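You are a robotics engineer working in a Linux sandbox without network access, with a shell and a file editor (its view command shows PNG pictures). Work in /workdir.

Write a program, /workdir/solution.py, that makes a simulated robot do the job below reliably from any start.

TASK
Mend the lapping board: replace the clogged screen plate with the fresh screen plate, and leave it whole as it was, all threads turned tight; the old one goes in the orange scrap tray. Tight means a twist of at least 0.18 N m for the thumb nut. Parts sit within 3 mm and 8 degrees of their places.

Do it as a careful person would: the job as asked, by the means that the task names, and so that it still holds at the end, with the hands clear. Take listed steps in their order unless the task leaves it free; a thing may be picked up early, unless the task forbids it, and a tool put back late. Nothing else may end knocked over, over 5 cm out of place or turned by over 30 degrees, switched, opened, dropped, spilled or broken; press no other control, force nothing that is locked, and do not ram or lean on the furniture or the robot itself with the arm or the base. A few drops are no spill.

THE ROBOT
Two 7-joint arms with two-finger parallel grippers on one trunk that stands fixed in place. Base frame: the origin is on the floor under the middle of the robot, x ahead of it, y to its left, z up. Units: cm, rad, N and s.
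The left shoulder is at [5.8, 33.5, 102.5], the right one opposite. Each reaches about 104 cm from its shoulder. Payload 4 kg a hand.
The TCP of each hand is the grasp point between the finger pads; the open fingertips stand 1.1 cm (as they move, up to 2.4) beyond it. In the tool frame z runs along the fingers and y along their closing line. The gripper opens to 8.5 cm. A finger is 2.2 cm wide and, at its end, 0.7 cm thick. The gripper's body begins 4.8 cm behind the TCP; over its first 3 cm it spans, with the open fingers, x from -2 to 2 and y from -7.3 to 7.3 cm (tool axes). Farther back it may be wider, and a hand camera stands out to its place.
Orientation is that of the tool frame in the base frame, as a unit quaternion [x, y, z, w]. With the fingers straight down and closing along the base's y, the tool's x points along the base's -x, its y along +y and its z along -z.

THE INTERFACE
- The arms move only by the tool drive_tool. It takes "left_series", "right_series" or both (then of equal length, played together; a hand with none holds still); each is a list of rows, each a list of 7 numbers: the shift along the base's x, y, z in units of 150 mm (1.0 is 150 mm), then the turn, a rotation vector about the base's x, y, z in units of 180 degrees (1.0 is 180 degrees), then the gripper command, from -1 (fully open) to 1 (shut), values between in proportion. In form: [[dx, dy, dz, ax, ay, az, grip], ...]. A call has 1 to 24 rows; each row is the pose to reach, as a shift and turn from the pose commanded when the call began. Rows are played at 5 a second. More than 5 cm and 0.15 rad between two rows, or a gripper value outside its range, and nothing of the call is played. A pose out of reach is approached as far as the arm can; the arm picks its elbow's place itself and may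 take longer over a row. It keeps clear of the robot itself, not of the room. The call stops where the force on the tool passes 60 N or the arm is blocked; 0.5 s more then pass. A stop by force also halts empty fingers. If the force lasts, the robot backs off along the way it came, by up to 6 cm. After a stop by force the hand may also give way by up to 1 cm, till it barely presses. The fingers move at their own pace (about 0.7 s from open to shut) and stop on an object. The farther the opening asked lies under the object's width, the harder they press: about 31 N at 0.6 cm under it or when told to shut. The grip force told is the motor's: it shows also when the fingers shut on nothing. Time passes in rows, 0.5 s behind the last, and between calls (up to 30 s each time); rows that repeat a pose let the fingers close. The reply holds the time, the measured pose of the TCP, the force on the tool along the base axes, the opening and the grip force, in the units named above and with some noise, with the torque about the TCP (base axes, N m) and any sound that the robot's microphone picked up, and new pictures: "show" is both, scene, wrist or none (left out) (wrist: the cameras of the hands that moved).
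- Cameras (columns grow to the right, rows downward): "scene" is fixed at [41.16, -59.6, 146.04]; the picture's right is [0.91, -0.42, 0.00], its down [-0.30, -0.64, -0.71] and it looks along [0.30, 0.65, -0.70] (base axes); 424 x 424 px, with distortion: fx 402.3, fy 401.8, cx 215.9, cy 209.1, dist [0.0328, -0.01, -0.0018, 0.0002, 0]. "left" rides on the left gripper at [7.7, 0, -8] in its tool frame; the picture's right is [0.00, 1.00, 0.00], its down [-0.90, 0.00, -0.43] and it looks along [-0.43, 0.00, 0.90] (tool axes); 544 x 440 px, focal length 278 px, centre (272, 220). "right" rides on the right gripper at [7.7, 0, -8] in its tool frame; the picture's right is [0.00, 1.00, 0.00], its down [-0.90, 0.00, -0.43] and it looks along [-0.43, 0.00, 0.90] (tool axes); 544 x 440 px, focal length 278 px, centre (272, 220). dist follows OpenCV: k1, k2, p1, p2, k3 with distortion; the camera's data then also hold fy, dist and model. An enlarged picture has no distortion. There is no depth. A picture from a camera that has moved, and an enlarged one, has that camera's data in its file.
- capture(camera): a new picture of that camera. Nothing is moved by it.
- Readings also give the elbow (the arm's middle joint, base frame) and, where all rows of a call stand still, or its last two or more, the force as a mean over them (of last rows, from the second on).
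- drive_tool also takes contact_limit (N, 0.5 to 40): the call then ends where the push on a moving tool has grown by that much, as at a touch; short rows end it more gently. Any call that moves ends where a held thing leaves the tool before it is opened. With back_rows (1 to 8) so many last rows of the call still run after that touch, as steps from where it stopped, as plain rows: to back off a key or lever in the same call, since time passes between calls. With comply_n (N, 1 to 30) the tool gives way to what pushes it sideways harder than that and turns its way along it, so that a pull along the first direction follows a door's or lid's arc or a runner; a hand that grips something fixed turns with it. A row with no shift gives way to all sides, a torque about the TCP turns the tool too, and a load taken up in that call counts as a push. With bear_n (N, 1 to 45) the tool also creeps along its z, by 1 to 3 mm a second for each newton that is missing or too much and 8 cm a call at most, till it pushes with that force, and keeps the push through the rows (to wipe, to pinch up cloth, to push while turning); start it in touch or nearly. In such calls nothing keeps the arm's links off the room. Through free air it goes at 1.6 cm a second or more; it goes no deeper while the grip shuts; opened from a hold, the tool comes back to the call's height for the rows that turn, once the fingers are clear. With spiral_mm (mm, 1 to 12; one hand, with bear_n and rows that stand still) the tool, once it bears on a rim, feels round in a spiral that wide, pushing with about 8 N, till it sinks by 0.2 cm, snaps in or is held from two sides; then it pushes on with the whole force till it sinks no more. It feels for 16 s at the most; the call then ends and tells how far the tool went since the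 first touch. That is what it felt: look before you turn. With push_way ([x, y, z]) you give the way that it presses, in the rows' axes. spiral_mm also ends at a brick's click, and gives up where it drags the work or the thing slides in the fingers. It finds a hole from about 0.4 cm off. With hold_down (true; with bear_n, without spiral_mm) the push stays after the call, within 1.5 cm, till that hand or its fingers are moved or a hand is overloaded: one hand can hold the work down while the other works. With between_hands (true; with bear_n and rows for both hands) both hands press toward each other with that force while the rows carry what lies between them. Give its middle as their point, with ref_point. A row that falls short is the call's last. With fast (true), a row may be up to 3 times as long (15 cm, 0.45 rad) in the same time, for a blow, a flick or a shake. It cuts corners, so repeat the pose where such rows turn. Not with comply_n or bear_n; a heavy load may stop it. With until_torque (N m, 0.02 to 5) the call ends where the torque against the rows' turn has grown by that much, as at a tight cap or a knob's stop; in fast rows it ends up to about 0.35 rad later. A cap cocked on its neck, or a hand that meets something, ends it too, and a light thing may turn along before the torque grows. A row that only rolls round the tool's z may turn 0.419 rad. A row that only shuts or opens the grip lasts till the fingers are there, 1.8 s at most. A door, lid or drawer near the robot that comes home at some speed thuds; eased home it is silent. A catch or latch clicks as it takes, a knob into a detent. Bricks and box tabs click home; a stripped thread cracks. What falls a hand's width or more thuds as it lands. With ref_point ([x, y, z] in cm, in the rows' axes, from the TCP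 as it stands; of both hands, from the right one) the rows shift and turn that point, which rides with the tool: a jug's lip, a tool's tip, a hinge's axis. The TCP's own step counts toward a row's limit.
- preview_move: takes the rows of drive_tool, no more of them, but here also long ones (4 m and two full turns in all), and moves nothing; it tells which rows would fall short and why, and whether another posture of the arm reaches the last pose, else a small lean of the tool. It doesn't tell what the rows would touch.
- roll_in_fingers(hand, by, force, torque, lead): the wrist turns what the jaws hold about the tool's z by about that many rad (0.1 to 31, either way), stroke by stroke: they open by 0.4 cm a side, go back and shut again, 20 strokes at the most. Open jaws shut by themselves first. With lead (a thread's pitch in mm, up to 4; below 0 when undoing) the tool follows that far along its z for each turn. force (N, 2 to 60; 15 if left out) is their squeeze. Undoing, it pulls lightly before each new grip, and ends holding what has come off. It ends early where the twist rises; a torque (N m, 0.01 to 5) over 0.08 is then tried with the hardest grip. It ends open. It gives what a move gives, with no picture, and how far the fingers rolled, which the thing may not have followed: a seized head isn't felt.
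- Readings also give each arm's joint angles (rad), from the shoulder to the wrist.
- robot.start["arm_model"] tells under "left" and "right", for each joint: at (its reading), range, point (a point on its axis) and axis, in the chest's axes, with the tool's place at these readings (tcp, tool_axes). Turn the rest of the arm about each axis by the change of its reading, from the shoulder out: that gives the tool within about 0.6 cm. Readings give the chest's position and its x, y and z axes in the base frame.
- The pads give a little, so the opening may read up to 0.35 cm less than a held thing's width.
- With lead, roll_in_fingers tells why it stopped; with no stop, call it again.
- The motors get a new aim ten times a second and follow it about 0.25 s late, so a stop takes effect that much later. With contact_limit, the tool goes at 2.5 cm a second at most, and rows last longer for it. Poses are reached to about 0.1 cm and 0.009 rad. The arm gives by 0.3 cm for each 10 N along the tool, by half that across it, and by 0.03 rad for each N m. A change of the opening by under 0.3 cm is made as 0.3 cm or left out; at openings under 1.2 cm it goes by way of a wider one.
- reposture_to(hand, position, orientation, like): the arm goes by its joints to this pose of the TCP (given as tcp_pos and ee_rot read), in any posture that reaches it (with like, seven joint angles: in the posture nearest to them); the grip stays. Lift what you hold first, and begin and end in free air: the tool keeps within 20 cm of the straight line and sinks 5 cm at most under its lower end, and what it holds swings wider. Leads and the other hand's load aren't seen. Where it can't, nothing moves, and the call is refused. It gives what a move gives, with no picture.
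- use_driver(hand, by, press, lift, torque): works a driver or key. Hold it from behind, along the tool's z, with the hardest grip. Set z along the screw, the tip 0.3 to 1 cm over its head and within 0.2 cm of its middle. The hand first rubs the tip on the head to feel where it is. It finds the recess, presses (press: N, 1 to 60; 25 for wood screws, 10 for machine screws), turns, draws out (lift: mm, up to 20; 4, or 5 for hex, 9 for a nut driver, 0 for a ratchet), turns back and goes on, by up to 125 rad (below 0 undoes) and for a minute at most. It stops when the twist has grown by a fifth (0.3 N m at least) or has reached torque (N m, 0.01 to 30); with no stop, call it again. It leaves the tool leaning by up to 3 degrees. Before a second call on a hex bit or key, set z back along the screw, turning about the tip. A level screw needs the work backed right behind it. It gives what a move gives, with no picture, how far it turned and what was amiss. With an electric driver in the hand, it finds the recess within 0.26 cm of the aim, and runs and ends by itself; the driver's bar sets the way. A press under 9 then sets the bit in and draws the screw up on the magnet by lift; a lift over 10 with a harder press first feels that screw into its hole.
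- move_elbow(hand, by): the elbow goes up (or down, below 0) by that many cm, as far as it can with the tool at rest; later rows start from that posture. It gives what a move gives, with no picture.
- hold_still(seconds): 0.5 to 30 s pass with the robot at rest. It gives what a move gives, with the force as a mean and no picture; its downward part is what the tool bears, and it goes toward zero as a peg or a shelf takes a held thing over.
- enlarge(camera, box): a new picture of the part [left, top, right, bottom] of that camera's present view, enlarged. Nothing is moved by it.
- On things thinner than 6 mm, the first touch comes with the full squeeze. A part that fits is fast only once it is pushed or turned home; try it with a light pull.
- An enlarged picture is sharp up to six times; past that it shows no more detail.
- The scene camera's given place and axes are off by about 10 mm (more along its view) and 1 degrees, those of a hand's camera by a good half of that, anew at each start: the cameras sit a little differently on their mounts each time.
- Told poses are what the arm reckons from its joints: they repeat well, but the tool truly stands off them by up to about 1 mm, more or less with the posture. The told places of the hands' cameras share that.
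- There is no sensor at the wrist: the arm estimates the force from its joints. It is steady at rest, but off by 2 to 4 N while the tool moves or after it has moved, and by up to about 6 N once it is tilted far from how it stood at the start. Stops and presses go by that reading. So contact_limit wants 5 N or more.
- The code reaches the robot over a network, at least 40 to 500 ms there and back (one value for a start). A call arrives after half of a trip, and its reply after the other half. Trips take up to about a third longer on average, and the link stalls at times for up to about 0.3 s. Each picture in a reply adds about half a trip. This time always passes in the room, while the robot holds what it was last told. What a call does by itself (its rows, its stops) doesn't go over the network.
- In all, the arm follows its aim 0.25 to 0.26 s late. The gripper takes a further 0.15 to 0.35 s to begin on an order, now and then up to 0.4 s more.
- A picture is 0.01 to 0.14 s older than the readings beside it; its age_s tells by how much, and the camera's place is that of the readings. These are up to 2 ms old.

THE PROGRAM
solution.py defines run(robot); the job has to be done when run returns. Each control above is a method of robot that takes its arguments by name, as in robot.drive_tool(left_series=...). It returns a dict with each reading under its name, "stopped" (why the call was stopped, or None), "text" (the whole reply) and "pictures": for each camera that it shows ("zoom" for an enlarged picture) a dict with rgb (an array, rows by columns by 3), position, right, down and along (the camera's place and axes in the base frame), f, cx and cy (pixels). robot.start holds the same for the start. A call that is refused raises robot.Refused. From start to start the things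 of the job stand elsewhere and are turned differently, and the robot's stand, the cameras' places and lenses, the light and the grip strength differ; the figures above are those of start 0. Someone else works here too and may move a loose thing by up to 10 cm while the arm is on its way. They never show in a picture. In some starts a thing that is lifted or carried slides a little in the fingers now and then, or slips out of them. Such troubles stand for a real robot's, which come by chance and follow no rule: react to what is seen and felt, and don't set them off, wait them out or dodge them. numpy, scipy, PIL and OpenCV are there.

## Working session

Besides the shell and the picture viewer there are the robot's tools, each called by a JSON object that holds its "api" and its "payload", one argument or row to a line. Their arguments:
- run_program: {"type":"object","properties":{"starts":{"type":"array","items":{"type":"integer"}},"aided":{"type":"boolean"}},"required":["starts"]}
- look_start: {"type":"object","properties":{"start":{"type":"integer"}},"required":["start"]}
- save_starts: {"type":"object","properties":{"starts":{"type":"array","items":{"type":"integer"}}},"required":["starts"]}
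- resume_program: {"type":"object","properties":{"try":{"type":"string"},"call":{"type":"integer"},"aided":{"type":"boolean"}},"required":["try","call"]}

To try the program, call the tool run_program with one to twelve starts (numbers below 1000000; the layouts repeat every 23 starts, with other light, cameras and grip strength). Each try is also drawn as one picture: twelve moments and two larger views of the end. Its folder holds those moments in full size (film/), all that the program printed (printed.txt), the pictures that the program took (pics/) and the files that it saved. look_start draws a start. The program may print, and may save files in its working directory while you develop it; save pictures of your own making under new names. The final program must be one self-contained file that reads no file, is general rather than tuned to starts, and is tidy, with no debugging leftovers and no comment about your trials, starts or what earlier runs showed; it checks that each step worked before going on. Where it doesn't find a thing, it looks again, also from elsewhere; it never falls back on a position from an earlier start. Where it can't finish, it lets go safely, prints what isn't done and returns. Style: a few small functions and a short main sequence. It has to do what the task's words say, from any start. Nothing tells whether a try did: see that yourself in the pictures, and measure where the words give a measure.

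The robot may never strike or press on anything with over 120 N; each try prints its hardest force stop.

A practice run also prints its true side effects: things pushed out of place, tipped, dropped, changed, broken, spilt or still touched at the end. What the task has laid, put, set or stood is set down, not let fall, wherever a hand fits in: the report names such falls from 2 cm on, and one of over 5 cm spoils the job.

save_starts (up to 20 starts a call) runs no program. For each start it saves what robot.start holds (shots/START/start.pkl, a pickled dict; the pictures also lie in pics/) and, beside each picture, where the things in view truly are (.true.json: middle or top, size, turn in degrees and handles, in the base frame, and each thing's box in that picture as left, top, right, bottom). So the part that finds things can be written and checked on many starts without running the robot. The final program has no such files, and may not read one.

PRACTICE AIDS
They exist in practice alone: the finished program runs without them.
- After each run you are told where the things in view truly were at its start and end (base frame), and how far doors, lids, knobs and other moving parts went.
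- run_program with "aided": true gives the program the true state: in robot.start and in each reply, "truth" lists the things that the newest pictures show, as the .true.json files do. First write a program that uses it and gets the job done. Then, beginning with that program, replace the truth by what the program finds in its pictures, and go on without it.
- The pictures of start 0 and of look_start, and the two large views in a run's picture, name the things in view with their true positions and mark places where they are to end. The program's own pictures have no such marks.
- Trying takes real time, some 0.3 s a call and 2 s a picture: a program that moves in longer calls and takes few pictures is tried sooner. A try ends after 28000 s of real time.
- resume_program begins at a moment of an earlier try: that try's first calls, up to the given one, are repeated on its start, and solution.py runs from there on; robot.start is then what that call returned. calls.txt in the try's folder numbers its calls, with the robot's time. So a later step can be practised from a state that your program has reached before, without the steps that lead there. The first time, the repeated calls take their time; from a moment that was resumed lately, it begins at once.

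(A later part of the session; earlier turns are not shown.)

```bash
cd /workdir; sed -n 920,1356p solution.py
```

```text
        self.follow_board()

    def approach(self, hand, thing, like=None, aside=0.0):
        """Bring the camera over the thing, with the hand turned like the given pose.

        Over the board and the tray the hand stands crosswise, so that a long load hides little of them.
        """
        offset = pose((1, aside, 13) if thing.shape.long else (7, aside, 6.5))
        if thing.shape in (BOARD, TRAY):
            offset, lean = pose((5, aside, 15)), angles(hand.at)[2]
            likes = [pose(thing.at[:3, 3], yaw_of(thing.at) + turn, lean) for turn in (-PI / 2, PI / 2)]
            like = min(likes, key=lambda like: hand.effort(like @ offset))
        elif like is None:
            like = pose(yaw=hand.outward(thing.at), pitch=np.clip((hand.stretch(thing.at) - REACH) / 25, 0, 0.6))
        hand.travel(hand.within_reach(shifted(like, (thing.at - like)[:3, 3]) @ offset))

    def find(self, hand, thing, like=None):
        """Measure the thing from close by; each new attempt looks from another place."""
        self.approach(hand, thing, like, (0, 2, -2)[self.retries % 3])
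        if thing.seated:
            self.see(hand, self.board)
        self.see(hand, thing)

    def see(self, hand, thing):
        """Measure the thing from where the hand is."""
        shape = thing.shape
        span = (0.6 if thing.seated else 1.2,) * 2 + (0.7 * (shape is NUT and thing.seated), 0, 0)
        at = hand.sight(thing, span + (0.08 if shape.long else 0.25,))
        if at is None:
            (self.board if shape is STUD else thing).lost = True
            raise Mishap(f"the {thing.name} was not where it was expected")
        thing.at = at
        if thing is self.board:
            self.follow_board()

    def rivals(self, thing):
        """The other loose parts whose places are known."""
        parts = (self.old, *self.stack) if thing.shape.grip else ()
        return [other for other in parts if other is not thing and not other.lost]

    def guesses(self, view, thing, middle, radius):
        """Sightings around that point at which the picture may show the thing, rather than another part."""
        rivals = [other for other in self.rivals(thing) if not (other.seated and thing.covers(other))]
        known = [view.project(mark) for other in rivals for mark in other.marks()]
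        reach, matches = radius + thing.kind.size[0] / 2 + 0.5, []
        area = middle[:2, 3] - reach, middle[:2, 3] + reach
        for shape in LIES.get(thing.kind, [thing.kind]):
            for z in (TABLE + shape.size[2] + 0.5, BASE_TOP + thing.seat[2, 3]) if shape.grip else (thing.at[2, 3],):
                matches += [(score, Thing(thing.name, shape, at=at)) for score, at in search(view, shape, z, area)]
        for sighting in ranked(matches):
            pixel = view.project(sighting.at[:3, 3])
            if apart(sighting.at, middle) < radius and all(norm(pixel - other) > 12 for other in known):
                known.append(pixel)
                yield sighting

    def confirm(self, hand, thing, sighting):
        """The sighting made exact, if close looks from two places agree on it and it is no other part."""
        shape, loose = sighting.shape, bool(sighting.shape.grip)
        self.approach(hand, sighting)
        sighting.at = hand.sight(sighting, (1.6, 1.6, 2.2 * loose, 0, 0, 0.2), least=0.3)
        if sighting.at is None:
            return None
        views = [hand.last_view]
        self.approach(hand, sighting, aside=5)
        views.append(hand.view(sighting, 1.0))
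        if loose:
            fits = [(*fit_in_depth(views, shape, at), shape) for shape, at in ways_to_lie(thing, sighting.at)]
            at, score, shape = max(fits, key=lambda found: found[1])
        else:
            at, score = fit(views[1:], shape, sighting.at, (0.4, 0.4, 0, 0, 0, 0.03))
        taken = any(norm(mark - at[:3, 3]) < 0.6 for other in self.rivals(thing) for mark in other.marks())
        mesh = not shape.long and np.mean([share_found(view, ring(0.58, 0), at) for view in views]) > 0.25
        pale = loose and max(share_tinted(view, shape, at) for view in views) < 0.15
        if score < 0.5 or taken or mesh or pale or all(look_alike(view, shape, at) for view in views):
            return None
        return Thing(thing.name, shape, at=at)

    def look_around(self, thing, middle, radius):
        """A sighting of the thing, if it is found from above that point."""
        hand = self.use(self.hand_for(middle))
        hand.travel(hand.within_reach(pose((middle[0, 3] - 4, middle[1, 3], 104 if thing.shape.long else 95), PI, 0.2)))
        guesses = self.guesses(hand.view(), thing, middle, radius)
        return next(filter(None, (self.confirm(hand, thing, guess) for guess in guesses)), None)

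    def look_for(self, thing):
        """Search where the thing was, and then farther and farther around."""
        places = (0, 0), (-8, 3), (8, -3), (0, -18), (0, 18), (-14, -18), (-14, 18), (14, -18), (14, 18)
        finds = (self.look_around(thing, shifted(thing.at, (x, y, 0)), 18) for x, y in places)
        sighting, thing.lost = next(filter(None, finds), None), False
        if sighting is None:
            raise Trouble(f"the {thing.name} is nowhere to be seen")
        thing.shape, thing.at = sighting.shape, sighting.at
        if thing.shape.grip:
            x, y, z = (thing.at - self.board.at @ thing.seat)[:3, 3]
            in_place = np.hypot(x, y) < 0.7 and -0.5 < z < 0.35 + THREAD_LENGTH * (thing.shape is NUT)
            thing.seated = in_place and thing.shape is thing.kind
        self.follow_board()

    def stray_part(self):
        """A part that should lie hidden under the nuts but is found on the table, if there is one."""
        for part in (self.clamps[0], self.collars[0], self.clamps[1], self.collars[1]):
            sighting = self.look_around(part, part.at, 11.5)
            if sighting and sighting.at[2, 3] < TABLE + part.shape.size[2] + 0.5:
                part.at, part.seated = sighting.at, False
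                return part
        return None

    # ------------------------------------------------------------ planning

    def crowding(self, thing, at):
        """How many points of a hand at this pose would lie in other things."""
        points, count = apply(at, finger_points(thing.shape.grip)), 0
        for other in self.things:
            if other is not thing:
                local = apply(inv(other.at), points)
                count += np.sum(np.all(np.abs(local[:, :2]) < other.shape.high[:2] + 0.2, axis=1) & (local[:, 2] < 0))
        return count

    def plan(self, thing, goal=None):
        """The hand and the grasp that suit both the thing as it lies and its goal."""
        def hover(at):
            return shifted(at, max(CLEAR + 2.7 - at[2, 3], 0) * UP)

        options, ends = [], 24 if thing.shape.turns == ROUND else 2
        goals = [] if goal is None else thing.shape.alike(goal)
        hands = [hand for hand in self.hands if hand.calibrated]
        for hand, k, lean, shift in product(hands, range(ends), LEANS, (0, 0.5, -0.5)):
            grasp = grasp_on(thing, 2 * PI * k / ends, lean, shift)
            at = as_gripped(thing) @ grasp
            slant = 3 * np.arccos(min(at[2, 2], 1)) + 8 * abs(at[2, 1])
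            cost = hand.strain(hover(at)) + slant + (lean < 0) + 2 * abs(shift) + 0.5 * (hand is not self.hand)
            options.append((cost, hand, grasp, at))
        best = 100, None
        for cost, hand, grasp, at in sorted(options, key=lambda option: option[0]):
            if cost < best[0]:
                failed = [angle_between(at, other) for other in thing.balked if apart(at, other) < 3]
                cost += min((hand.strain(hover(alike @ grasp)) for alike in goals), default=0)
                cost += 2 * self.crowding(thing, at) + sum(3 * np.exp(-4 * angle ** 2) for angle in failed)
                best = min(best, (cost, (hand, grasp)), key=lambda option: option[0])
        if best[1] is None:
            raise Mishap(f"no grasp suits the {thing.name} as it lies")
        return best[1]

    def free_spot(self, hand, thing, hold):
        """A pose on the bare table, near the thing, turned as on the board and with room for the fingers."""
        points = floor_plan(TABLE + thing.shape.size[2], PLAN_CELL)
        free = self.table.astype(np.uint8)
        taken = [other for other in self.things if other is not thing]
        for other in taken + [spot for spot in self.reserved if spot.name != thing.name]:
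            corners = (apply(other.at, other.shape.corners)[:, :2] - points[0, 0, :2]) / PLAN_CELL
            cv2.fillConvexPoly(free, cv2.convexHull(np.round(corners).astype(np.int32)), 0)
        room = cv2.distanceTransform(free, cv2.DIST_L2, 5) * PLAN_CELL
        fingers = apply(inv(hold), finger_points(thing.shape.grip))
        low, high = thing.shape.low, thing.shape.high
        needed = np.vstack([patch(low[0], high[0], low[1], high[1]), fingers[fingers[:, 2] < 1.5]])
        blocked = sum(40 * (norm(points - spot[:3, 3], axis=-1) < 6) for spot in self.blocked)
        best = None, np.inf
        for turn in (pose(yaw=yaw) for yaw in np.arange(0, 2 * PI, PI / 24)):
            at = turn @ inv(hold)
            twisted = abs(wrap(yaw_of(at) - hand.middle_yaw))
            askew = abs(wrap(yaw_of(turn) - yaw_of(self.board.at @ thing.seat), 2 * PI / thing.shape.turns))
            stretch = norm(points + apply(at, WRIST * UP) + (CLEAR - TABLE) * UP - hand.shoulder, axis=-1)
            spare = cv2.erode(room, stamp(apply(turn, needed), PLAN_CELL).astype(bool).astype(np.uint8))
            cost = (norm(points - thing.at[:3, 3], axis=-1) + 8 * (3 - spare).clip(0) + 3 * (twisted + askew)
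                    + 2 * (stretch - REACH + 6).clip(0) + blocked)
            cost[(spare < 0.9) | (stretch > REACH - 0.7) | (twisted > YAW_RANGE - 0.2)] = np.inf
            if cost.min() < best[1]:
                best = shifted(turn, points[np.unravel_index(cost.argmin(), cost.shape)]), cost.min()
        if best[0] is None:
            raise Trouble(f"there is no room on the table for the {thing.name}")
        return best[0]

    def keep_room_for(self, thing):
        """Keep a spot on the table free for a large part that comes off later."""
        hand, grasp = self.plan(thing)
        self.reserved.append(Thing(thing.name, thing.shape, at=self.free_spot(hand, thing, inv(grasp))))

    # ------------------------------------------------------------ carrying

    def grasp(self, thing, goal):
        """Shut the fingers on the thing; each new attempt takes another grasp."""
        hand, grasp = self.plan(thing, goal)
        self.use(hand).opening = thing.shape.grip.width + FINGER_ROOM
        thing.balked += (as_gripped(thing) @ grasp,)
        self.find(hand, thing, as_gripped(thing) @ grasp)
        target = as_gripped(thing) @ grasp
        hand.straddle(target, thing)
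        hand.set_fingers(0)
        if not hand.take(thing, shifted(inv(grasp), (inv(hand.at) @ target)[:3, 3] * (1, 0, 1))):
            hand.let_go()
            raise Mishap(f"the {thing.name} lies amiss in the fingers")

    def fetch(self, thing, goal=None):
        """Have the thing in a hand, lifted clear."""
        if thing.shape is NUT and thing.seated:
            self.unscrew(thing)
        elif self.hand.load is not thing:
            self.grasp(thing, goal)
        hand, start = self.hand, self.hand.at[2, 3]
        if hand.feel_to(hand.raised(hand.at)[2, 3], 10) < STUD_TIP - CLEAR + 0.3:
            hand.feel_to(start, 5, beyond=0.3)
            hand.let_go()
            raise Mishap(f"the {thing.name} would not come up")
        thing.balked = ()
        return hand

    def set_down(self, hand, goal, slack, feelers=FEELERS[:1], nudge=None):
        """Lower the load to its goal and let go once it stands there."""
        thing = hand.load
        hand.travel(hand.pose_for(goal))
        hand.lower(goal, slack, feelers @ goal[:3, :3].T)
        if nudge is not None:
            hand.push(nudge, 5)
        hand.let_go()
        thing.at = pose((*thing.at[:2, 3], goal[2, 3]), yaw_of(thing.at))

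    def turn_over(self, giver):
        """Pass a part that has tumbled to the other hand, which takes it by its proper top; gives that hand."""
        thing, taker = giver.load, next(hand for hand in self.hands if hand is not giver)
        grasp, taker.opening = second_grasp(giver), thing.kind.grip.width + FINGER_ROOM
        meeting = meeting_poses(giver, giver.hold @ thing.shape.proper @ grasp)
        try:
            for hand, at in zip((giver, taker), meeting):
                hand.stand(at @ STAND_OFF)
                hand.go(at @ STAND_OFF)
            giver.go(meeting[0])
            giver.study_load()
            target = thing.at @ thing.shape.proper @ grasp
            taker.align(target @ pose(4 * UP))
            taker.push((target - taker.at)[:3, 3], 12)
            taker.set_fingers(0)
            taker.check_width(Thing(thing.name, thing.kind))
            giver.let_go()
            self.hand, thing.shape = taker, thing.kind
            taker.take(thing, inv(grasp))
        finally:
            empty = giver if self.hand is taker else taker
            empty.let_go()
            empty.go(empty.at @ STAND_OFF)
            empty.stand(empty.at)
            empty.retire()
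            self.hand.stand(self.hand.at)
        return taker

    def park(self, thing):
        """Lay the thing on the table, the right way up."""
        hand = self.fetch(thing)
        if thing.shape is not thing.kind:
            hand = self.turn_over(hand)
        spot = self.free_spot(hand, thing, hand.hold)
        self.blocked.append(spot)
        self.set_down(hand, spot, 1.1 if thing.shape.long else 0.5)     # a long part sags, so one end touches early
        self.blocked.pop()
        if thing.shape is FENCE:
            thing.at = thing.at @ FENCE_TIPS
        self.find(hand, thing, hand.at)

    def in_tray(self, plate):
        local = apply(inv(self.tray.at) @ plate.at, plate.shape.corners)
        return np.all(np.abs(local[:, :2]) < TRAY.high[:2]) and np.all(local[:, 2] < -0.5)

    def scrap(self, plate):
        """Lay the plate in the tray if it is not there yet, and see that it is."""
        def floor():
            return self.tray.at @ pose((TRAY_FLOOR + plate.shape.size[2] - TRAY_RIM) * UP)

        if self.hand.load or not self.in_tray(plate):
            hand = self.fetch(plate, floor())
            self.find(hand, self.tray)
            self.set_down(hand, floor(), 0.9)
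        hand = self.use(self.hand_for(plate.at))
        self.find(hand, self.tray)
        self.see(hand, plate)
        if not self.in_tray(plate):
            raise Mishap(f"the {plate.name} is not in the tray")

    def bed_is_ready(self, hand, part):
        """See that the parts on which this one comes to lie are still in their places."""
        below = [other for other in self.stack if part.covers(other)]
        for other in below:
            uppermost = not any(upper.covers(other) for upper in below)
            if uppermost and not other.doubted and (self.retries > 2 or hand.misses(other)):
                self.park(part)
                other.lost, other.doubted, other.seated = True, True, False
                return False
        return True

    def mount(self, part):
        """Put the part over its stud or studs, a nut on the tip; every third attempt goes by way of the table."""
        if part.shape is not part.kind or self.retries % 3 == 2:
            self.park(part)
        hand = self.fetch(part, self.board.at @ part.seat)
        like = hand.pose_for(self.board.at @ part.seat)
        stud = min(self.studs, key=lambda stud: apart(stud.at, like @ CAMERA if part.shape.long else like))
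        self.find(hand, self.board if part.shape.long else stud, like)
        if not self.bed_is_ready(hand, part):
            return
        if part.shape.long:
            hand.travel(shifted(like, -4.5 * self.board.at[:3, 1]))
            self.see(hand, stud)
        self.board.at = shifted(self.board.at, (stud.at - self.board.at @ stud.seat)[:3, 3])
        above, slack = (THREAD_LENGTH, 0.3) if part.shape is NUT else (0.0, 0.6)
        # The rail of the fence just fits between the clamps, so they are set as far apart as their holes allow.
        outward = 0.2 * np.sign(part.seat[0, 3]) * self.board.at[:3, 0] if part.shape is CLAMP else None
        self.set_down(hand, shifted(self.board.at @ part.seat, above * UP), slack, FEELERS, outward)
        part.seated = True
        self.find(hand, part, hand.at)
        goal = self.board.at @ part.seat
        turned = part.shape.turns != ROUND and abs(wrap(yaw_of(part.at) - yaw_of(goal), PI)) > 0.04
        if apart(part.at, goal) > 0.6 or turned:
            raise Mishap(f"the {part.name} does not sit true")

    # ------------------------------------------------------------ the nuts

    def draw_near(self):
        """Draw the board a little toward the robot, by a nut, if an upright hand can't work on that nut."""
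        def excess(nut):
            return self.hand_for(nut.at).stretch(shifted(self.board.at @ nut.seat, 4 * UP)) - REACH + 0.4

        for _ in range(5):
            nut = max((nut for nut in self.nuts if nut.seated), key=excess)
            if excess(nut) < 0:
                return
            hand = self.use(self.hand_for(nut.at))
            toward = -self.board.at[:3, 1] * np.sign(self.board.at[0, 1])
            like = pose(yaw=np.arctan2(toward[1], toward[0]), pitch=0.2)
            hand.opening = NUT.grip.width + FINGER_ROOM
            self.find(hand, nut, like)
            hand.straddle(pose(nut.at[:3, 3]) @ like @ pose((finger_length(NUT.grip.width) - 1.1) * UP), nut)
            hand.set_fingers(0)
            hand.push(toward * np.clip(1.2 * excess(nut) + 0.8, 0.8, 4.5), 35)
            hand.let_go()
            self.look_for(self.board)
        raise Trouble("the board can't be brought within reach")

    def wind_up(self, nut, sense):
        """Set the open fingers around the nut, with the wrist wound back for a stroke in that sense."""
        hand = self.use(self.hand_for(nut.at))
        hand.opening = NUT.grip.width + FINGER_ROOM
        self.find(hand, nut)
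        hand.straddle(pose(nut.at[:3, 3], hand.middle_yaw - sense * STROKE / 2) @ grasp_on(nut), nut)
        return hand, nut.at[2, 3] - (self.board.at @ nut.seat)[2, 3]

    def unscrew(self, nut):
        """Undo the nut stroke by stroke, till a light pull takes it off."""
        self.draw_near()
        hand, undone = self.wind_up(nut, 1)
        seated_z, rise = hand.at[2, 3] - undone, THREAD_PITCH * STROKE / (2 * PI)
        for _ in range(12):
            hand.stroke(STROKE, rise, 0)
            hand.check_width(nut)
            undone = min(undone + rise, THREAD_LENGTH)
            if undone > THREAD_LENGTH - 0.02 and hand.push(UP, 6):
                hand.take(nut, inv(grasp_on(nut)))
                return
            hand.stroke(-STROKE, seated_z + undone - hand.at[2, 3], NUT.grip.width + FINGER_ROOM)
        raise Mishap("the thumb nut has not come off")

    def tighten(self, nut):
        """Run the nut down in long strokes, then turn it on till the torque is reached."""
        if not nut.seated:
            return
        hand, undone = self.wind_up(nut, -1)
        rise = THREAD_PITCH * STROKE / (2 * PI)
        for _ in range(min(int(undone / rise), 6)):
            if hand.stroke(-STROKE, -rise, 0, until_torque=0.5):
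                break
            hand.check_width(nut)
            hand.stroke(STROKE, 0, NUT.grip.width + FINGER_ROOM)
        hand.screw(18, TORQUES[0])
        reached = any(hand.screw(3, torque) for torque in TORQUES)
        self.find(hand, nut)
        if nut.at[2, 3] - (self.board.at @ nut.seat)[2, 3] > 0.15 or not reached:
            raise Mishap("the thumb nut is not tight on its collar")

    def finish(self):
        """Put down what is still held and take the hands away."""
        if self.hand.load:
            with suppress(Trouble):
                self.persist("", self.park, self.hand.load)
        for hand in (self.hand, *self.hands):
            with suppress(Mishap):
                if hand.load:
                    hand.feel_to(TABLE, 5)
                if hand.opening == 0:
                    hand.let_go()
                hand.retire()


# ---------------------------------------------------------------- the job

def uncover(bench, part):
    """Take off whatever lies over the place of this part, and lay it on the table."""
    for other in reversed(bench.stack):
        if other.seated and other.covers(part):
            uncover(bench, other)
            bench.persist(f"a {other.name} could not be taken off", bench.park, other)


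def put_on(bench, part):
    uncover(bench, part)
    bench.persist(f"a {part.name} is not on the board", bench.mount, part)
    if part.shape is NUT:
        bench.persist("a thumb nut is not tight", bench.tighten, part)


def build_up(bench):
    """Put on the lowest part that is missing, till none is."""
    for _ in range(3 * len(bench.stack)):
        missing = [part for part in bench.stack if not part.seated]
        part = missing[0] if missing else bench.persist("the work could not be looked over", bench.stray_part)
        if part is None:
            return
        put_on(bench, part)
    raise Trouble("the parts do not stay on the board")


def mend(bench):
    bench.prepare()
    bench.persist("the board is out of reach", bench.draw_near)
    bench.persist("the guide fence is out of reach", bench.keep_room_for, bench.fence)
    uncover(bench, bench.old)
    bench.persist("the clogged plate is not in the tray", bench.scrap, bench.old)
    build_up(bench)
    bench.persist("the clogged plate has not stayed in the tray", bench.scrap, bench.old)


def run(robot):
    bench = Bench(robot)
    try:
        mend(bench)
        print("The board is mended.")
    except Trouble as trouble:
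        missing = ", ".join(part.name for part in bench.stack if not part.seated)
        print(f"Not finished: {trouble}. Not on the board: {missing or 'nothing'}.")
    finally:
        bench.finish()
```

```bash
cd /workdir; ls runs/039_start219; ls runs/039_start219/pics | tail -60; sed -n '225,345p' runs/039_start219/calls.txt | cut -c1-260
```

```text
calls.txt
film
film.png
pics
printed.txt
solution.py
257_zoom.json
257_zoom.png
260_zoom.json
260_zoom.png
269_zoom.json
269_zoom.png
274_zoom.json
274_zoom.png
275_zoom.json
275_zoom.png
280_zoom.json
280_zoom.png
283_zoom.json
283_zoom.png
285_zoom.json
285_zoom.png
296_zoom.json
296_zoom.png
297_zoom.json
297_zoom.png
301_zoom.json
301_zoom.png
308_zoom.json
308_zoom.png
312_zoom.json
312_zoom.png
314_zoom.json
314_zoom.png
316_zoom.json
316_zoom.png
324_zoom.json
324_zoom.png
331_zoom.json
331_zoom.png
343_zoom.json
343_zoom.png
345_left.json
345_left.png
347_zoom.json
347_zoom.png
349_zoom.json
349_zoom.png
352_zoom.json
352_zoom.png
358_left.json
358_left.png
360_zoom.json
360_zoom.png
362_zoom.json
362_zoom.png
364_left.json
364_left.png
366_zoom.json
366_zoom.png
368_zoom.json
368_zoom.png
371_zoom.json
371_zoom.png
379_zoom.json
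379_zoom.png
225 591.0 s drive_tool
226 592.5 s drive_tool
227 594.3 s drive_tool
228 596.3 s drive_tool
229 596.5 s enlarge
230 598.9 s drive_tool
231 602.1 s drive_tool
232 606.3 s drive_tool
233 606.6 s enlarge
234 607.1 s enlarge
235 609.2 s drive_tool
236 610.6 s drive_tool
237 614.9 s drive_tool
238 616.9 s drive_tool
239 617.1 s enlarge
240 621.8 s drive_tool
241 625.5 s drive_tool
242 625.8 s enlarge
243 630.0 s drive_tool
244 630.3 s enlarge
245 632.0 s drive_tool
246 633.3 s drive_tool
247 634.7 s drive_tool
248 636.0 s drive_tool
249 641.4 s drive_tool
250 642.8 s drive_tool
251 644.2 s drive_tool
252 646.0 s drive_tool
253 650.0 s drive_tool
254 650.3 s enlarge
255 650.8 s enlarge
256 652.9 s drive_tool
257 656.4 s drive_tool
258 659.6 s drive_tool
259 659.9 s enlarge
260 661.8 s drive_tool
261 663.2 s drive_tool
262 664.5 s drive_tool
263 666.0 s drive_tool
264 671.0 s drive_tool
265 673.4 s drive_tool
266 673.7 s enlarge
267 679.0 s drive_tool
268 681.5 s drive_tool
269 681.8 s enlarge
270 686.1 s drive_tool
271 686.4 s enlarge
272 688.2 s drive_tool
273 688.5 s enlarge
274 690.5 s drive_tool
275 691.9 s drive_tool
276 693.3 s drive_tool
277 694.7 s drive_tool
278 697.2 s drive_tool
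279 698.8 s drive_tool
280 700.2 s drive_tool
281 700.5 s enlarge
282 702.7 s drive_tool
283 704.2 s drive_tool
284 706.4 s drive_tool
285 708.4 s drive_tool
286 709.7 s drive_tool
287 711.6 s drive_tool
288 711.8 s enlarge
289 713.9 s drive_tool
290 715.2 s drive_tool
291 716.6 s drive_tool
292 718.0 s drive_tool
293 720.4 s drive_tool
294 722.5 s drive_tool
295 724.3 s drive_tool
296 726.1 s drive_tool
297 731.8 s drive_tool
298 733.9 s drive_tool
299 734.2 s enlarge
300 737.9 s drive_tool
301 738.2 s capture
302 742.0 s drive_tool
303 742.3 s enlarge
304 744.9 s drive_tool
305 745.2 s enlarge
306 759.5 s drive_tool
307 759.8 s enlarge
308 761.7 s drive_tool
309 765.1 s drive_tool
310 766.8 s drive_tool
311 768.2 s drive_tool
312 772.5 s drive_tool
313 772.9 s capture
314 776.8 s drive_tool
315 777.0 s enlarge
316 779.3 s drive_tool
317 779.6 s enlarge
318 792.0 s drive_tool
319 792.2 s capture
320 796.0 s drive_tool
321 796.3 s enlarge
322 798.8 s drive_tool
323 799.1 s enlarge
324 813.2 s drive_tool
325 813.6 s enlarge
326 815.5 s drive_tool
327 818.3 s drive_tool
328 819.8 s drive_tool
329 821.4 s drive_tool
330 823.3 s drive_tool
331 827.5 s drive_tool
332 831.7 s drive_tool
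333 832.0 s enlarge
334 833.8 s drive_tool
335 837.0 s drive_tool
336 838.7 s drive_tool
337 840.1 s drive_tool
338 842.1 s drive_tool
339 846.0 s drive_tool
```

```bash
cd /workdir; cat dev/build.sh; cat dev/resume.py; ls dev
```

```text
#!/bin/bash
# build.sh            -> clean solution;  build.sh dev [extra.py] -> with the logging wrapper
cd /workdir
cat src/[a-z]_*.py > clean.py
if [ "$1" = dev ]; then cat clean.py dev/wrap.py $2 > solution.py; else cp clean.py solution.py; fi
python3 -m py_compile solution.py && python3 -m pyflakes clean.py 2>/dev/null; wc -l clean.py
# resume.py RUN CALL faults.py : dev build that restores the state saved at CALL (resume at the last drive_tool before it)
import sys, base64, zlib, subprocess
run, call, faults = sys.argv[1], int(sys.argv[2]), sys.argv[3]
blob = base64.b64encode(zlib.compress(open(f'/workdir/runs/{run}/state{call:04d}.pkl', 'rb').read())).decode()
x = open(faults).read() + open('/workdir/dev/faults.py').read() + f'''
import base64, zlib
_S['call'] = {call}
Bench.prepare = lambda self: restore(self, pickle.loads(zlib.decompress(base64.b64decode("{blob}"))))
Bench.keep_room_for = lambda self, thing: None
_dn = Bench.draw_near
Bench.draw_near = lambda self: _dn(self) if any(n.seated for n in self.nuts) else None
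_unc = uncover
def uncover(bench, part):
    if part is not bench.old or bench.old.seated: _unc(bench, part)
'''
open('/workdir/dev/x.py', 'w').write(x)
subprocess.run(['/workdir/dev/build.sh', 'dev', 'dev/x.py'])
base.py
brief.sh
build.sh
cal.pkl
catch.py
deepcases.pkl
deepcases.py
e1.py
e2.py
e3.py
e4.py
e5.py
e6.py
e7.py
e8.py
ed.py
ends.py
faults.py
inhand.py
lib.py
mont.py
moves.py
ortho.py
part.sh
pics.py
resume.py
sf.py
show.sh
srch.py
t1.py
t181.py
t2.py
t3.py
t4.py
t5.py
t6.py
t7.py
t8.py
t_board.py
t_clamp.py
t_deep.py
t_joint.py
t_meet.py
t_neg.py
t_neg2.py
t_over.py
t_tint.py
takes.py
wrap.py
x.py
x0.py
x1.py
x2.py
x3.py
x4.py
x5.py
x6.py
x7.py
x8.py
```

```bash
cd /workdir
cat dev/pics.py; cat dev/wrap.py; ls runs/039_start219/pics | grep png | tr '\n' ' '
```

```text
# pics.py RUN cols scale n n n ... : sheet of the program's own pictures (by position from the end if negative)
import sys,glob,cv2,numpy as np
run,cols,sc=sys.argv[1],int(sys.argv[2]),float(sys.argv[3]); fs=sorted(glob.glob(f'/workdir/runs/{run}/pics/*.png'),key=lambda f:int(f.split('/')[-1].split('_')[0]))
ims=[]
for a in sys.argv[4:]:
    f=fs[int(a)] if a[0]=='-' else next(f for f in fs if int(f.split('/')[-1].split('_')[0])==int(a))
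    im=cv2.resize(cv2.imread(f),(int(544*sc),int(440*sc)),interpolation=cv2.INTER_AREA); cv2.putText(im,f.split('/')[-1][:-4],(3,14),0,.5,(255,0,255),1); ims.append(im)
ims+=[ims[0]*0]*(-len(ims)%cols)
cv2.imwrite('/workdir/m.png',np.vstack([np.hstack(ims[i:i+cols]) for i in range(0,len(ims),cols)]))


# ================= development wrapper =================
import builtins, pickle, time, traceback, json
_log = open('log.txt', 'w')
_S = {'clock': 0, 'truth': None, 'n': 0, 'call': 0, 'fit': 0}
def print(*a): builtins.print(f"{_S['clock']:7.1f} c{_S['call']}", *a, file=_log, flush=True)
def _r(v, n=2): return np.round(np.asarray(v, float), n).tolist()
def _p(at):
    return f"{_r(at[:3,3])} {_r(np.degrees(Rotation.from_matrix(at[:3,:3]).as_euler('ZYX')),1)}"
_read = Hand.read
def read(self, reply):
    _S['clock'] = reply.get('clock', 0); _S['last'] = reply
    if reply.get('stopped'):
        print('   stop', self.side, reply[self.side + '_tcp_pos'], 'F', reply[self.side + '_wrist_force'], 'w', reply[self.side + '_gripper_width'], reply['stopped'].split(';')[0].replace('the force on the tool changed by as much as was asked', 'contact'))
    extra = [l for l in reply.get('text', '').split('\n') if l and not l.startswith(('clock', 'left_', 'right_', 'chest', 'stopped')) and 'joints allow' not in l]
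    if extra and not reply.get('pictures'): print('   TEXT', extra)
    _S.setdefault('J' + self.side, []).append(reply[self.side + '_joint angles'])
    return _read(self, reply)
Hand.read = read
def _truth(name, at):
    t = _S['truth'] or []
    t = t['things'] if isinstance(t, dict) else t
    c = [x for x in t if x['name'] == name and 'centre' in x]
    if not c: return ''
    x = min(c, key=lambda x: np.linalg.norm(np.array(x['centre'][:2]) - at[:2, 3]))
    return f"| true {x['centre']} yaw {x['yaw']} tilt {x['tilt']}"
_fit = fit
def fit(views, shape, guess, span):
    t0 = time.process_time(); at, score = _fit(views, shape, guess, span); _S['fit'] += 1; view = views[-1]
    name = next((k for k, v in globals().items() if v is shape), '?')
    tn = {'OVERTURNED_NUT': 'thumb nut', 'OVERTURNED_FENCE': 'guide fence', 'FENCE_ON_EDGE': 'guide fence', 'NUT': 'thumb nut', 'COLLAR': 'nylon collar', 'CLAMP': 'screen clamp', 'FENCE': 'guide fence', 'BOARD': 'lapping board', 'TRAY': 'scrap tray', 'OLD_PLATE': 'clogged screen plate', 'FRESH_PLATE': 'fresh screen plate'}.get(name)
    d = inv(guess) @ at
    if _S.get('deep'): return at, score
    print(f"  fit{_S['fit']} {name}{'*' * (len(views) - 1)} {score:.2f} {_p(at)} d={_r(d[:3,3])} {_r(np.degrees(rotvec(d)),1)}", _truth(tn, at))
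    ok, jpg = cv2.imencode('.png', view.rgb)
    pickle.dump(dict(png=jpg, told=view.told, camera=view.camera, focal=view.focal, centre=view.centre, boxes=view.boxes, name=name, guess=guess, span=span, at=at, score=score, truth=_S['truth']), open(f"fit{_S['fit']:03d}.pkl", 'wb'))
    return at, score
_deep = fit_in_depth
def fit_in_depth(views, shape, guess):
    _S['deep'] = True; t0 = time.process_time(); at, score = _deep(views, shape, guess); _S['deep'] = False
    name = next((k for k, v in globals().items() if v is shape), '?')
    for view in views:
        _S['fit'] += 1; ok, jpg = cv2.imencode('.png', view.rgb)
        pickle.dump(dict(png=jpg, told=view.told, camera=view.camera, focal=view.focal, centre=view.centre, boxes=view.boxes, name=name, guess=guess, at=at, score=score, truth=_S['truth']), open(f"fit{_S['fit']:03d}.pkl", 'wb'))
    print(f"  deep{_S['fit']} {name} {score:.2f} {_p(at)} {time.process_time() - t0:.1f}s", _truth({'NUT': 'thumb nut', 'FENCE': 'guide fence', 'CLAMP': 'screen clamp', 'COLLAR': 'nylon collar'}.get(name), at))
    return at, score
_search = search
def search(view, shape, z, area=WORKPLACE):
    t0 = time.process_time(); found = _search(view, shape, z, area); _S['n'] += 1
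    name = next((k for k, v in globals().items() if v is shape), '?')
    print(f"  search{_S['n']} {name} z={z:.1f}", [(round(float(s), 2), _r(at[:2, 3], 1)) for s, at in found], f"{time.process_time()-t0:.1f}s")
    ok, jpg = cv2.imencode('.png', view.rgb)
    pickle.dump(dict(png=jpg, told=view.told, camera=view.camera, focal=view.focal, centre=view.centre, boxes=view.boxes, name=name, z=z, area=area, at=found[0][1] if found else None, score=found[0][0] if found else 0, truth=_S['truth']), open(f"search{_S['n']:03d}.pkl", 'wb'))
    return found
def _trace(cls, name, after=None):
    f = getattr(cls, name)
    def g(self, *a, **k):
        print(name.upper(), [x.name if isinstance(x, Thing) else x.side if isinstance(x, Hand) else _p(x) if isinstance(x, np.ndarray) and x.shape == (4, 4) else x for x in a])
        r = f(self, *a, **k)
        if after: print('  ->', after(self, r))
        return r
    setattr(cls, name, g)
for _n in ('park', 'scrap', 'mount', 'unscrew', 'tighten', 'look_for', 'draw_near', 'stray_part', 'turn_over'): _trace(Bench, _n)
_trace(Hand, 'stand', lambda s, r: f"{s.side} {_p(s.at)} {s.joints}")
_trace(Bench, 'calibrate', lambda s, r: f"{_r(s.hand.correction[:3,3])} {_r(np.degrees(rotvec(s.hand.correction)))}")
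_trace(Hand, 'let_go', lambda s, r: _p(s.at) + (f' {s.joints}' if s.at[2, 2] < 0.75 else ''))
_trace(Hand, 'take', lambda s, r: f"{s.side} {_p(s.at)} w {s.width} gf {_S['last'][s.side+'_grip_force']} stretch {s.stretch(s.at):.1f}")
_study = Hand.study_load
def study_load(self):
    h = self.hold; _study(self)
    if h is not self.hold:
        d = inv(h) @ self.hold; print('SLID' if norm(d[:3, 3]) > 0.45 or norm(rotvec(d)) > 0.035 or not self.load.shape.long else 'seen', self.load.name, 'hand-frame', _r((self.hold - h)[:3, 3]), _r(np.degrees(rotvec(d)), 1))
Hand.study_load = study_load
_stroke = Hand.stroke
def stroke(self, *a, **k):
    r = _stroke(self, *a, **k); L = _S['last']
    print('   stroke', _r(self.coordinates(self.at)), 'w', self.width, 'F', L[self.side + '_wrist_force'], 'T', L[self.side + '_wrist_torque'], 'j7', L[self.side + '_joint angles'][6])
    return r
Hand.stroke = stroke
_plan = Bench.plan
def plan(self, thing, goal=None):
    t0 = time.process_time(); r = _plan(self, thing, goal); print('  plan', thing.name, r[0].side, _p(r[1]), f"{time.process_time()-t0:.1f}s"); return r
Bench.plan = plan
_free_spot = Bench.free_spot
def free_spot(self, hand, thing, hold):
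    r = _free_spot(self, hand, thing, hold); print('  spot', thing.name, _p(r)); return r
Bench.free_spot = free_spot
class _Robot:
    def __init__(self, robot): self._r = robot; self.start = robot.start; self.Refused = robot.Refused
    def __getattr__(self, name):
        def f(**k):
            _S['call'] += 1
            r = getattr(self._r, name)(**k)
            if r.get('truth') and r.get('pictures'): _S['truth'] = r['truth']
            return r
        return f
_persist = Bench.persist
def persist(self, failure, step, *a):
    r = _persist(self, failure, step, *a)
    state = dict(things=[(t.at, t.seated) for t in self.things], table=self.table, kept=[(k.name, k.at) for k in self.reserved[:1]], hand=self.hands.index(self.hand),
                 hands=[(h.correction, h.calibrated, h.opening, self.things.index(h.load) if h.load else None, (h.hold, h.bias)) for h in self.hands])
    pickle.dump(state, open(f"state{_S['call']:04d}.pkl", 'wb'))
    return r
Bench.persist = persist
def restore(bench, state):
    for t, (at, seated) in zip(bench.things, state['things']): t.at, t.seated = at, seated
    bench.table = state['table']; bench.reserved = [Thing(n, FENCE, at=k) for n, k in state['kept']]; bench.hand = bench.hands[state['hand']]
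    for h, (c, ok, opening, load, hold) in zip(bench.hands, state['hands']):
        h.correction, h.calibrated, h.opening, h.load, (h.hold, h.bias) = c, ok, opening, None if load is None else bench.things[load], hold
_run = run
def run(robot):
    try: _run(_Robot(robot))
    except Exception:
        print(traceback.format_exc()); raise
    for side in ('left', 'right'): print('joints', side, _r(np.min(_S['J' + side], 0)), _r(np.max(_S['J' + side], 0)))
    print('END', f'cpu {time.process_time():.0f}')
_unfold = Hand.unfold
def unfold(self):
    j = self.joints; _unfold(self)
    if min(j[1], j[5]) <= 0: print('NOTE unfold', self.side, j, '->', self.joints, _p(self.at))
Hand.unfold = unfold
000_left.png 000_right.png 000_scene.png 004_right.png 008_left.png 010_right.png 013_left.png 018_zoom.png 021_zoom.png 024_zoom.png 026_zoom.png 029_zoom.png 034_zoom.png 037_zoom.png 039_zoom.png 042_zoom.png 044_zoom.png 047_zoom.png 048_zoom.png 081_zoom.png 084_zoom.png 096_zoom.png 098_zoom.png 099_zoom.png 107_zoom.png 110_zoom.png 118_zoom.png 121_zoom.png 122_zoom.png 147_zoom.png 151_zoom.png 160_zoom.png 162_zoom.png 163_zoom.png 171_zoom.png 174_zoom.png 184_zoom.png 188_zoom.png 189_zoom.png 196_zoom.png 199_zoom.png 208_zoom.png 211_zoom.png 212_zoom.png 216_zoom.png 219_zoom.png 228_zoom.png 232_zoom.png 233_zoom.png 238_zoom.png 244_left.png 246_zoom.png 248_zoom.png 250_zoom.png 251_zoom.png 257_zoom.png 260_zoom.png 269_zoom.png 274_zoom.png 275_zoom.png 280_zoom.png 283_zoom.png 285_zoom.png 296_zoom.png 297_zoom.png 301_zoom.png 308_zoom.png 312_zoom.png 314_zoom.png 316_zoom.png 324_zoom.png 331_zoom.png 343_zoom.png 345_left.png 347_zoom.png 349_zoom.png 352_zoom.png 358_left.png 360_zoom.png 362_zoom.png 364_left.png 366_zoom.png 368_zoom.png 371_zoom.png 379_zoom.png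 
```

```bash
cd /workdir; python3 dev/pics.py 039_start219 4 0.75 296 297 301 308 312 314 316 324 331 343 345 347 349 352 360 371
```

```text
(no output)
```

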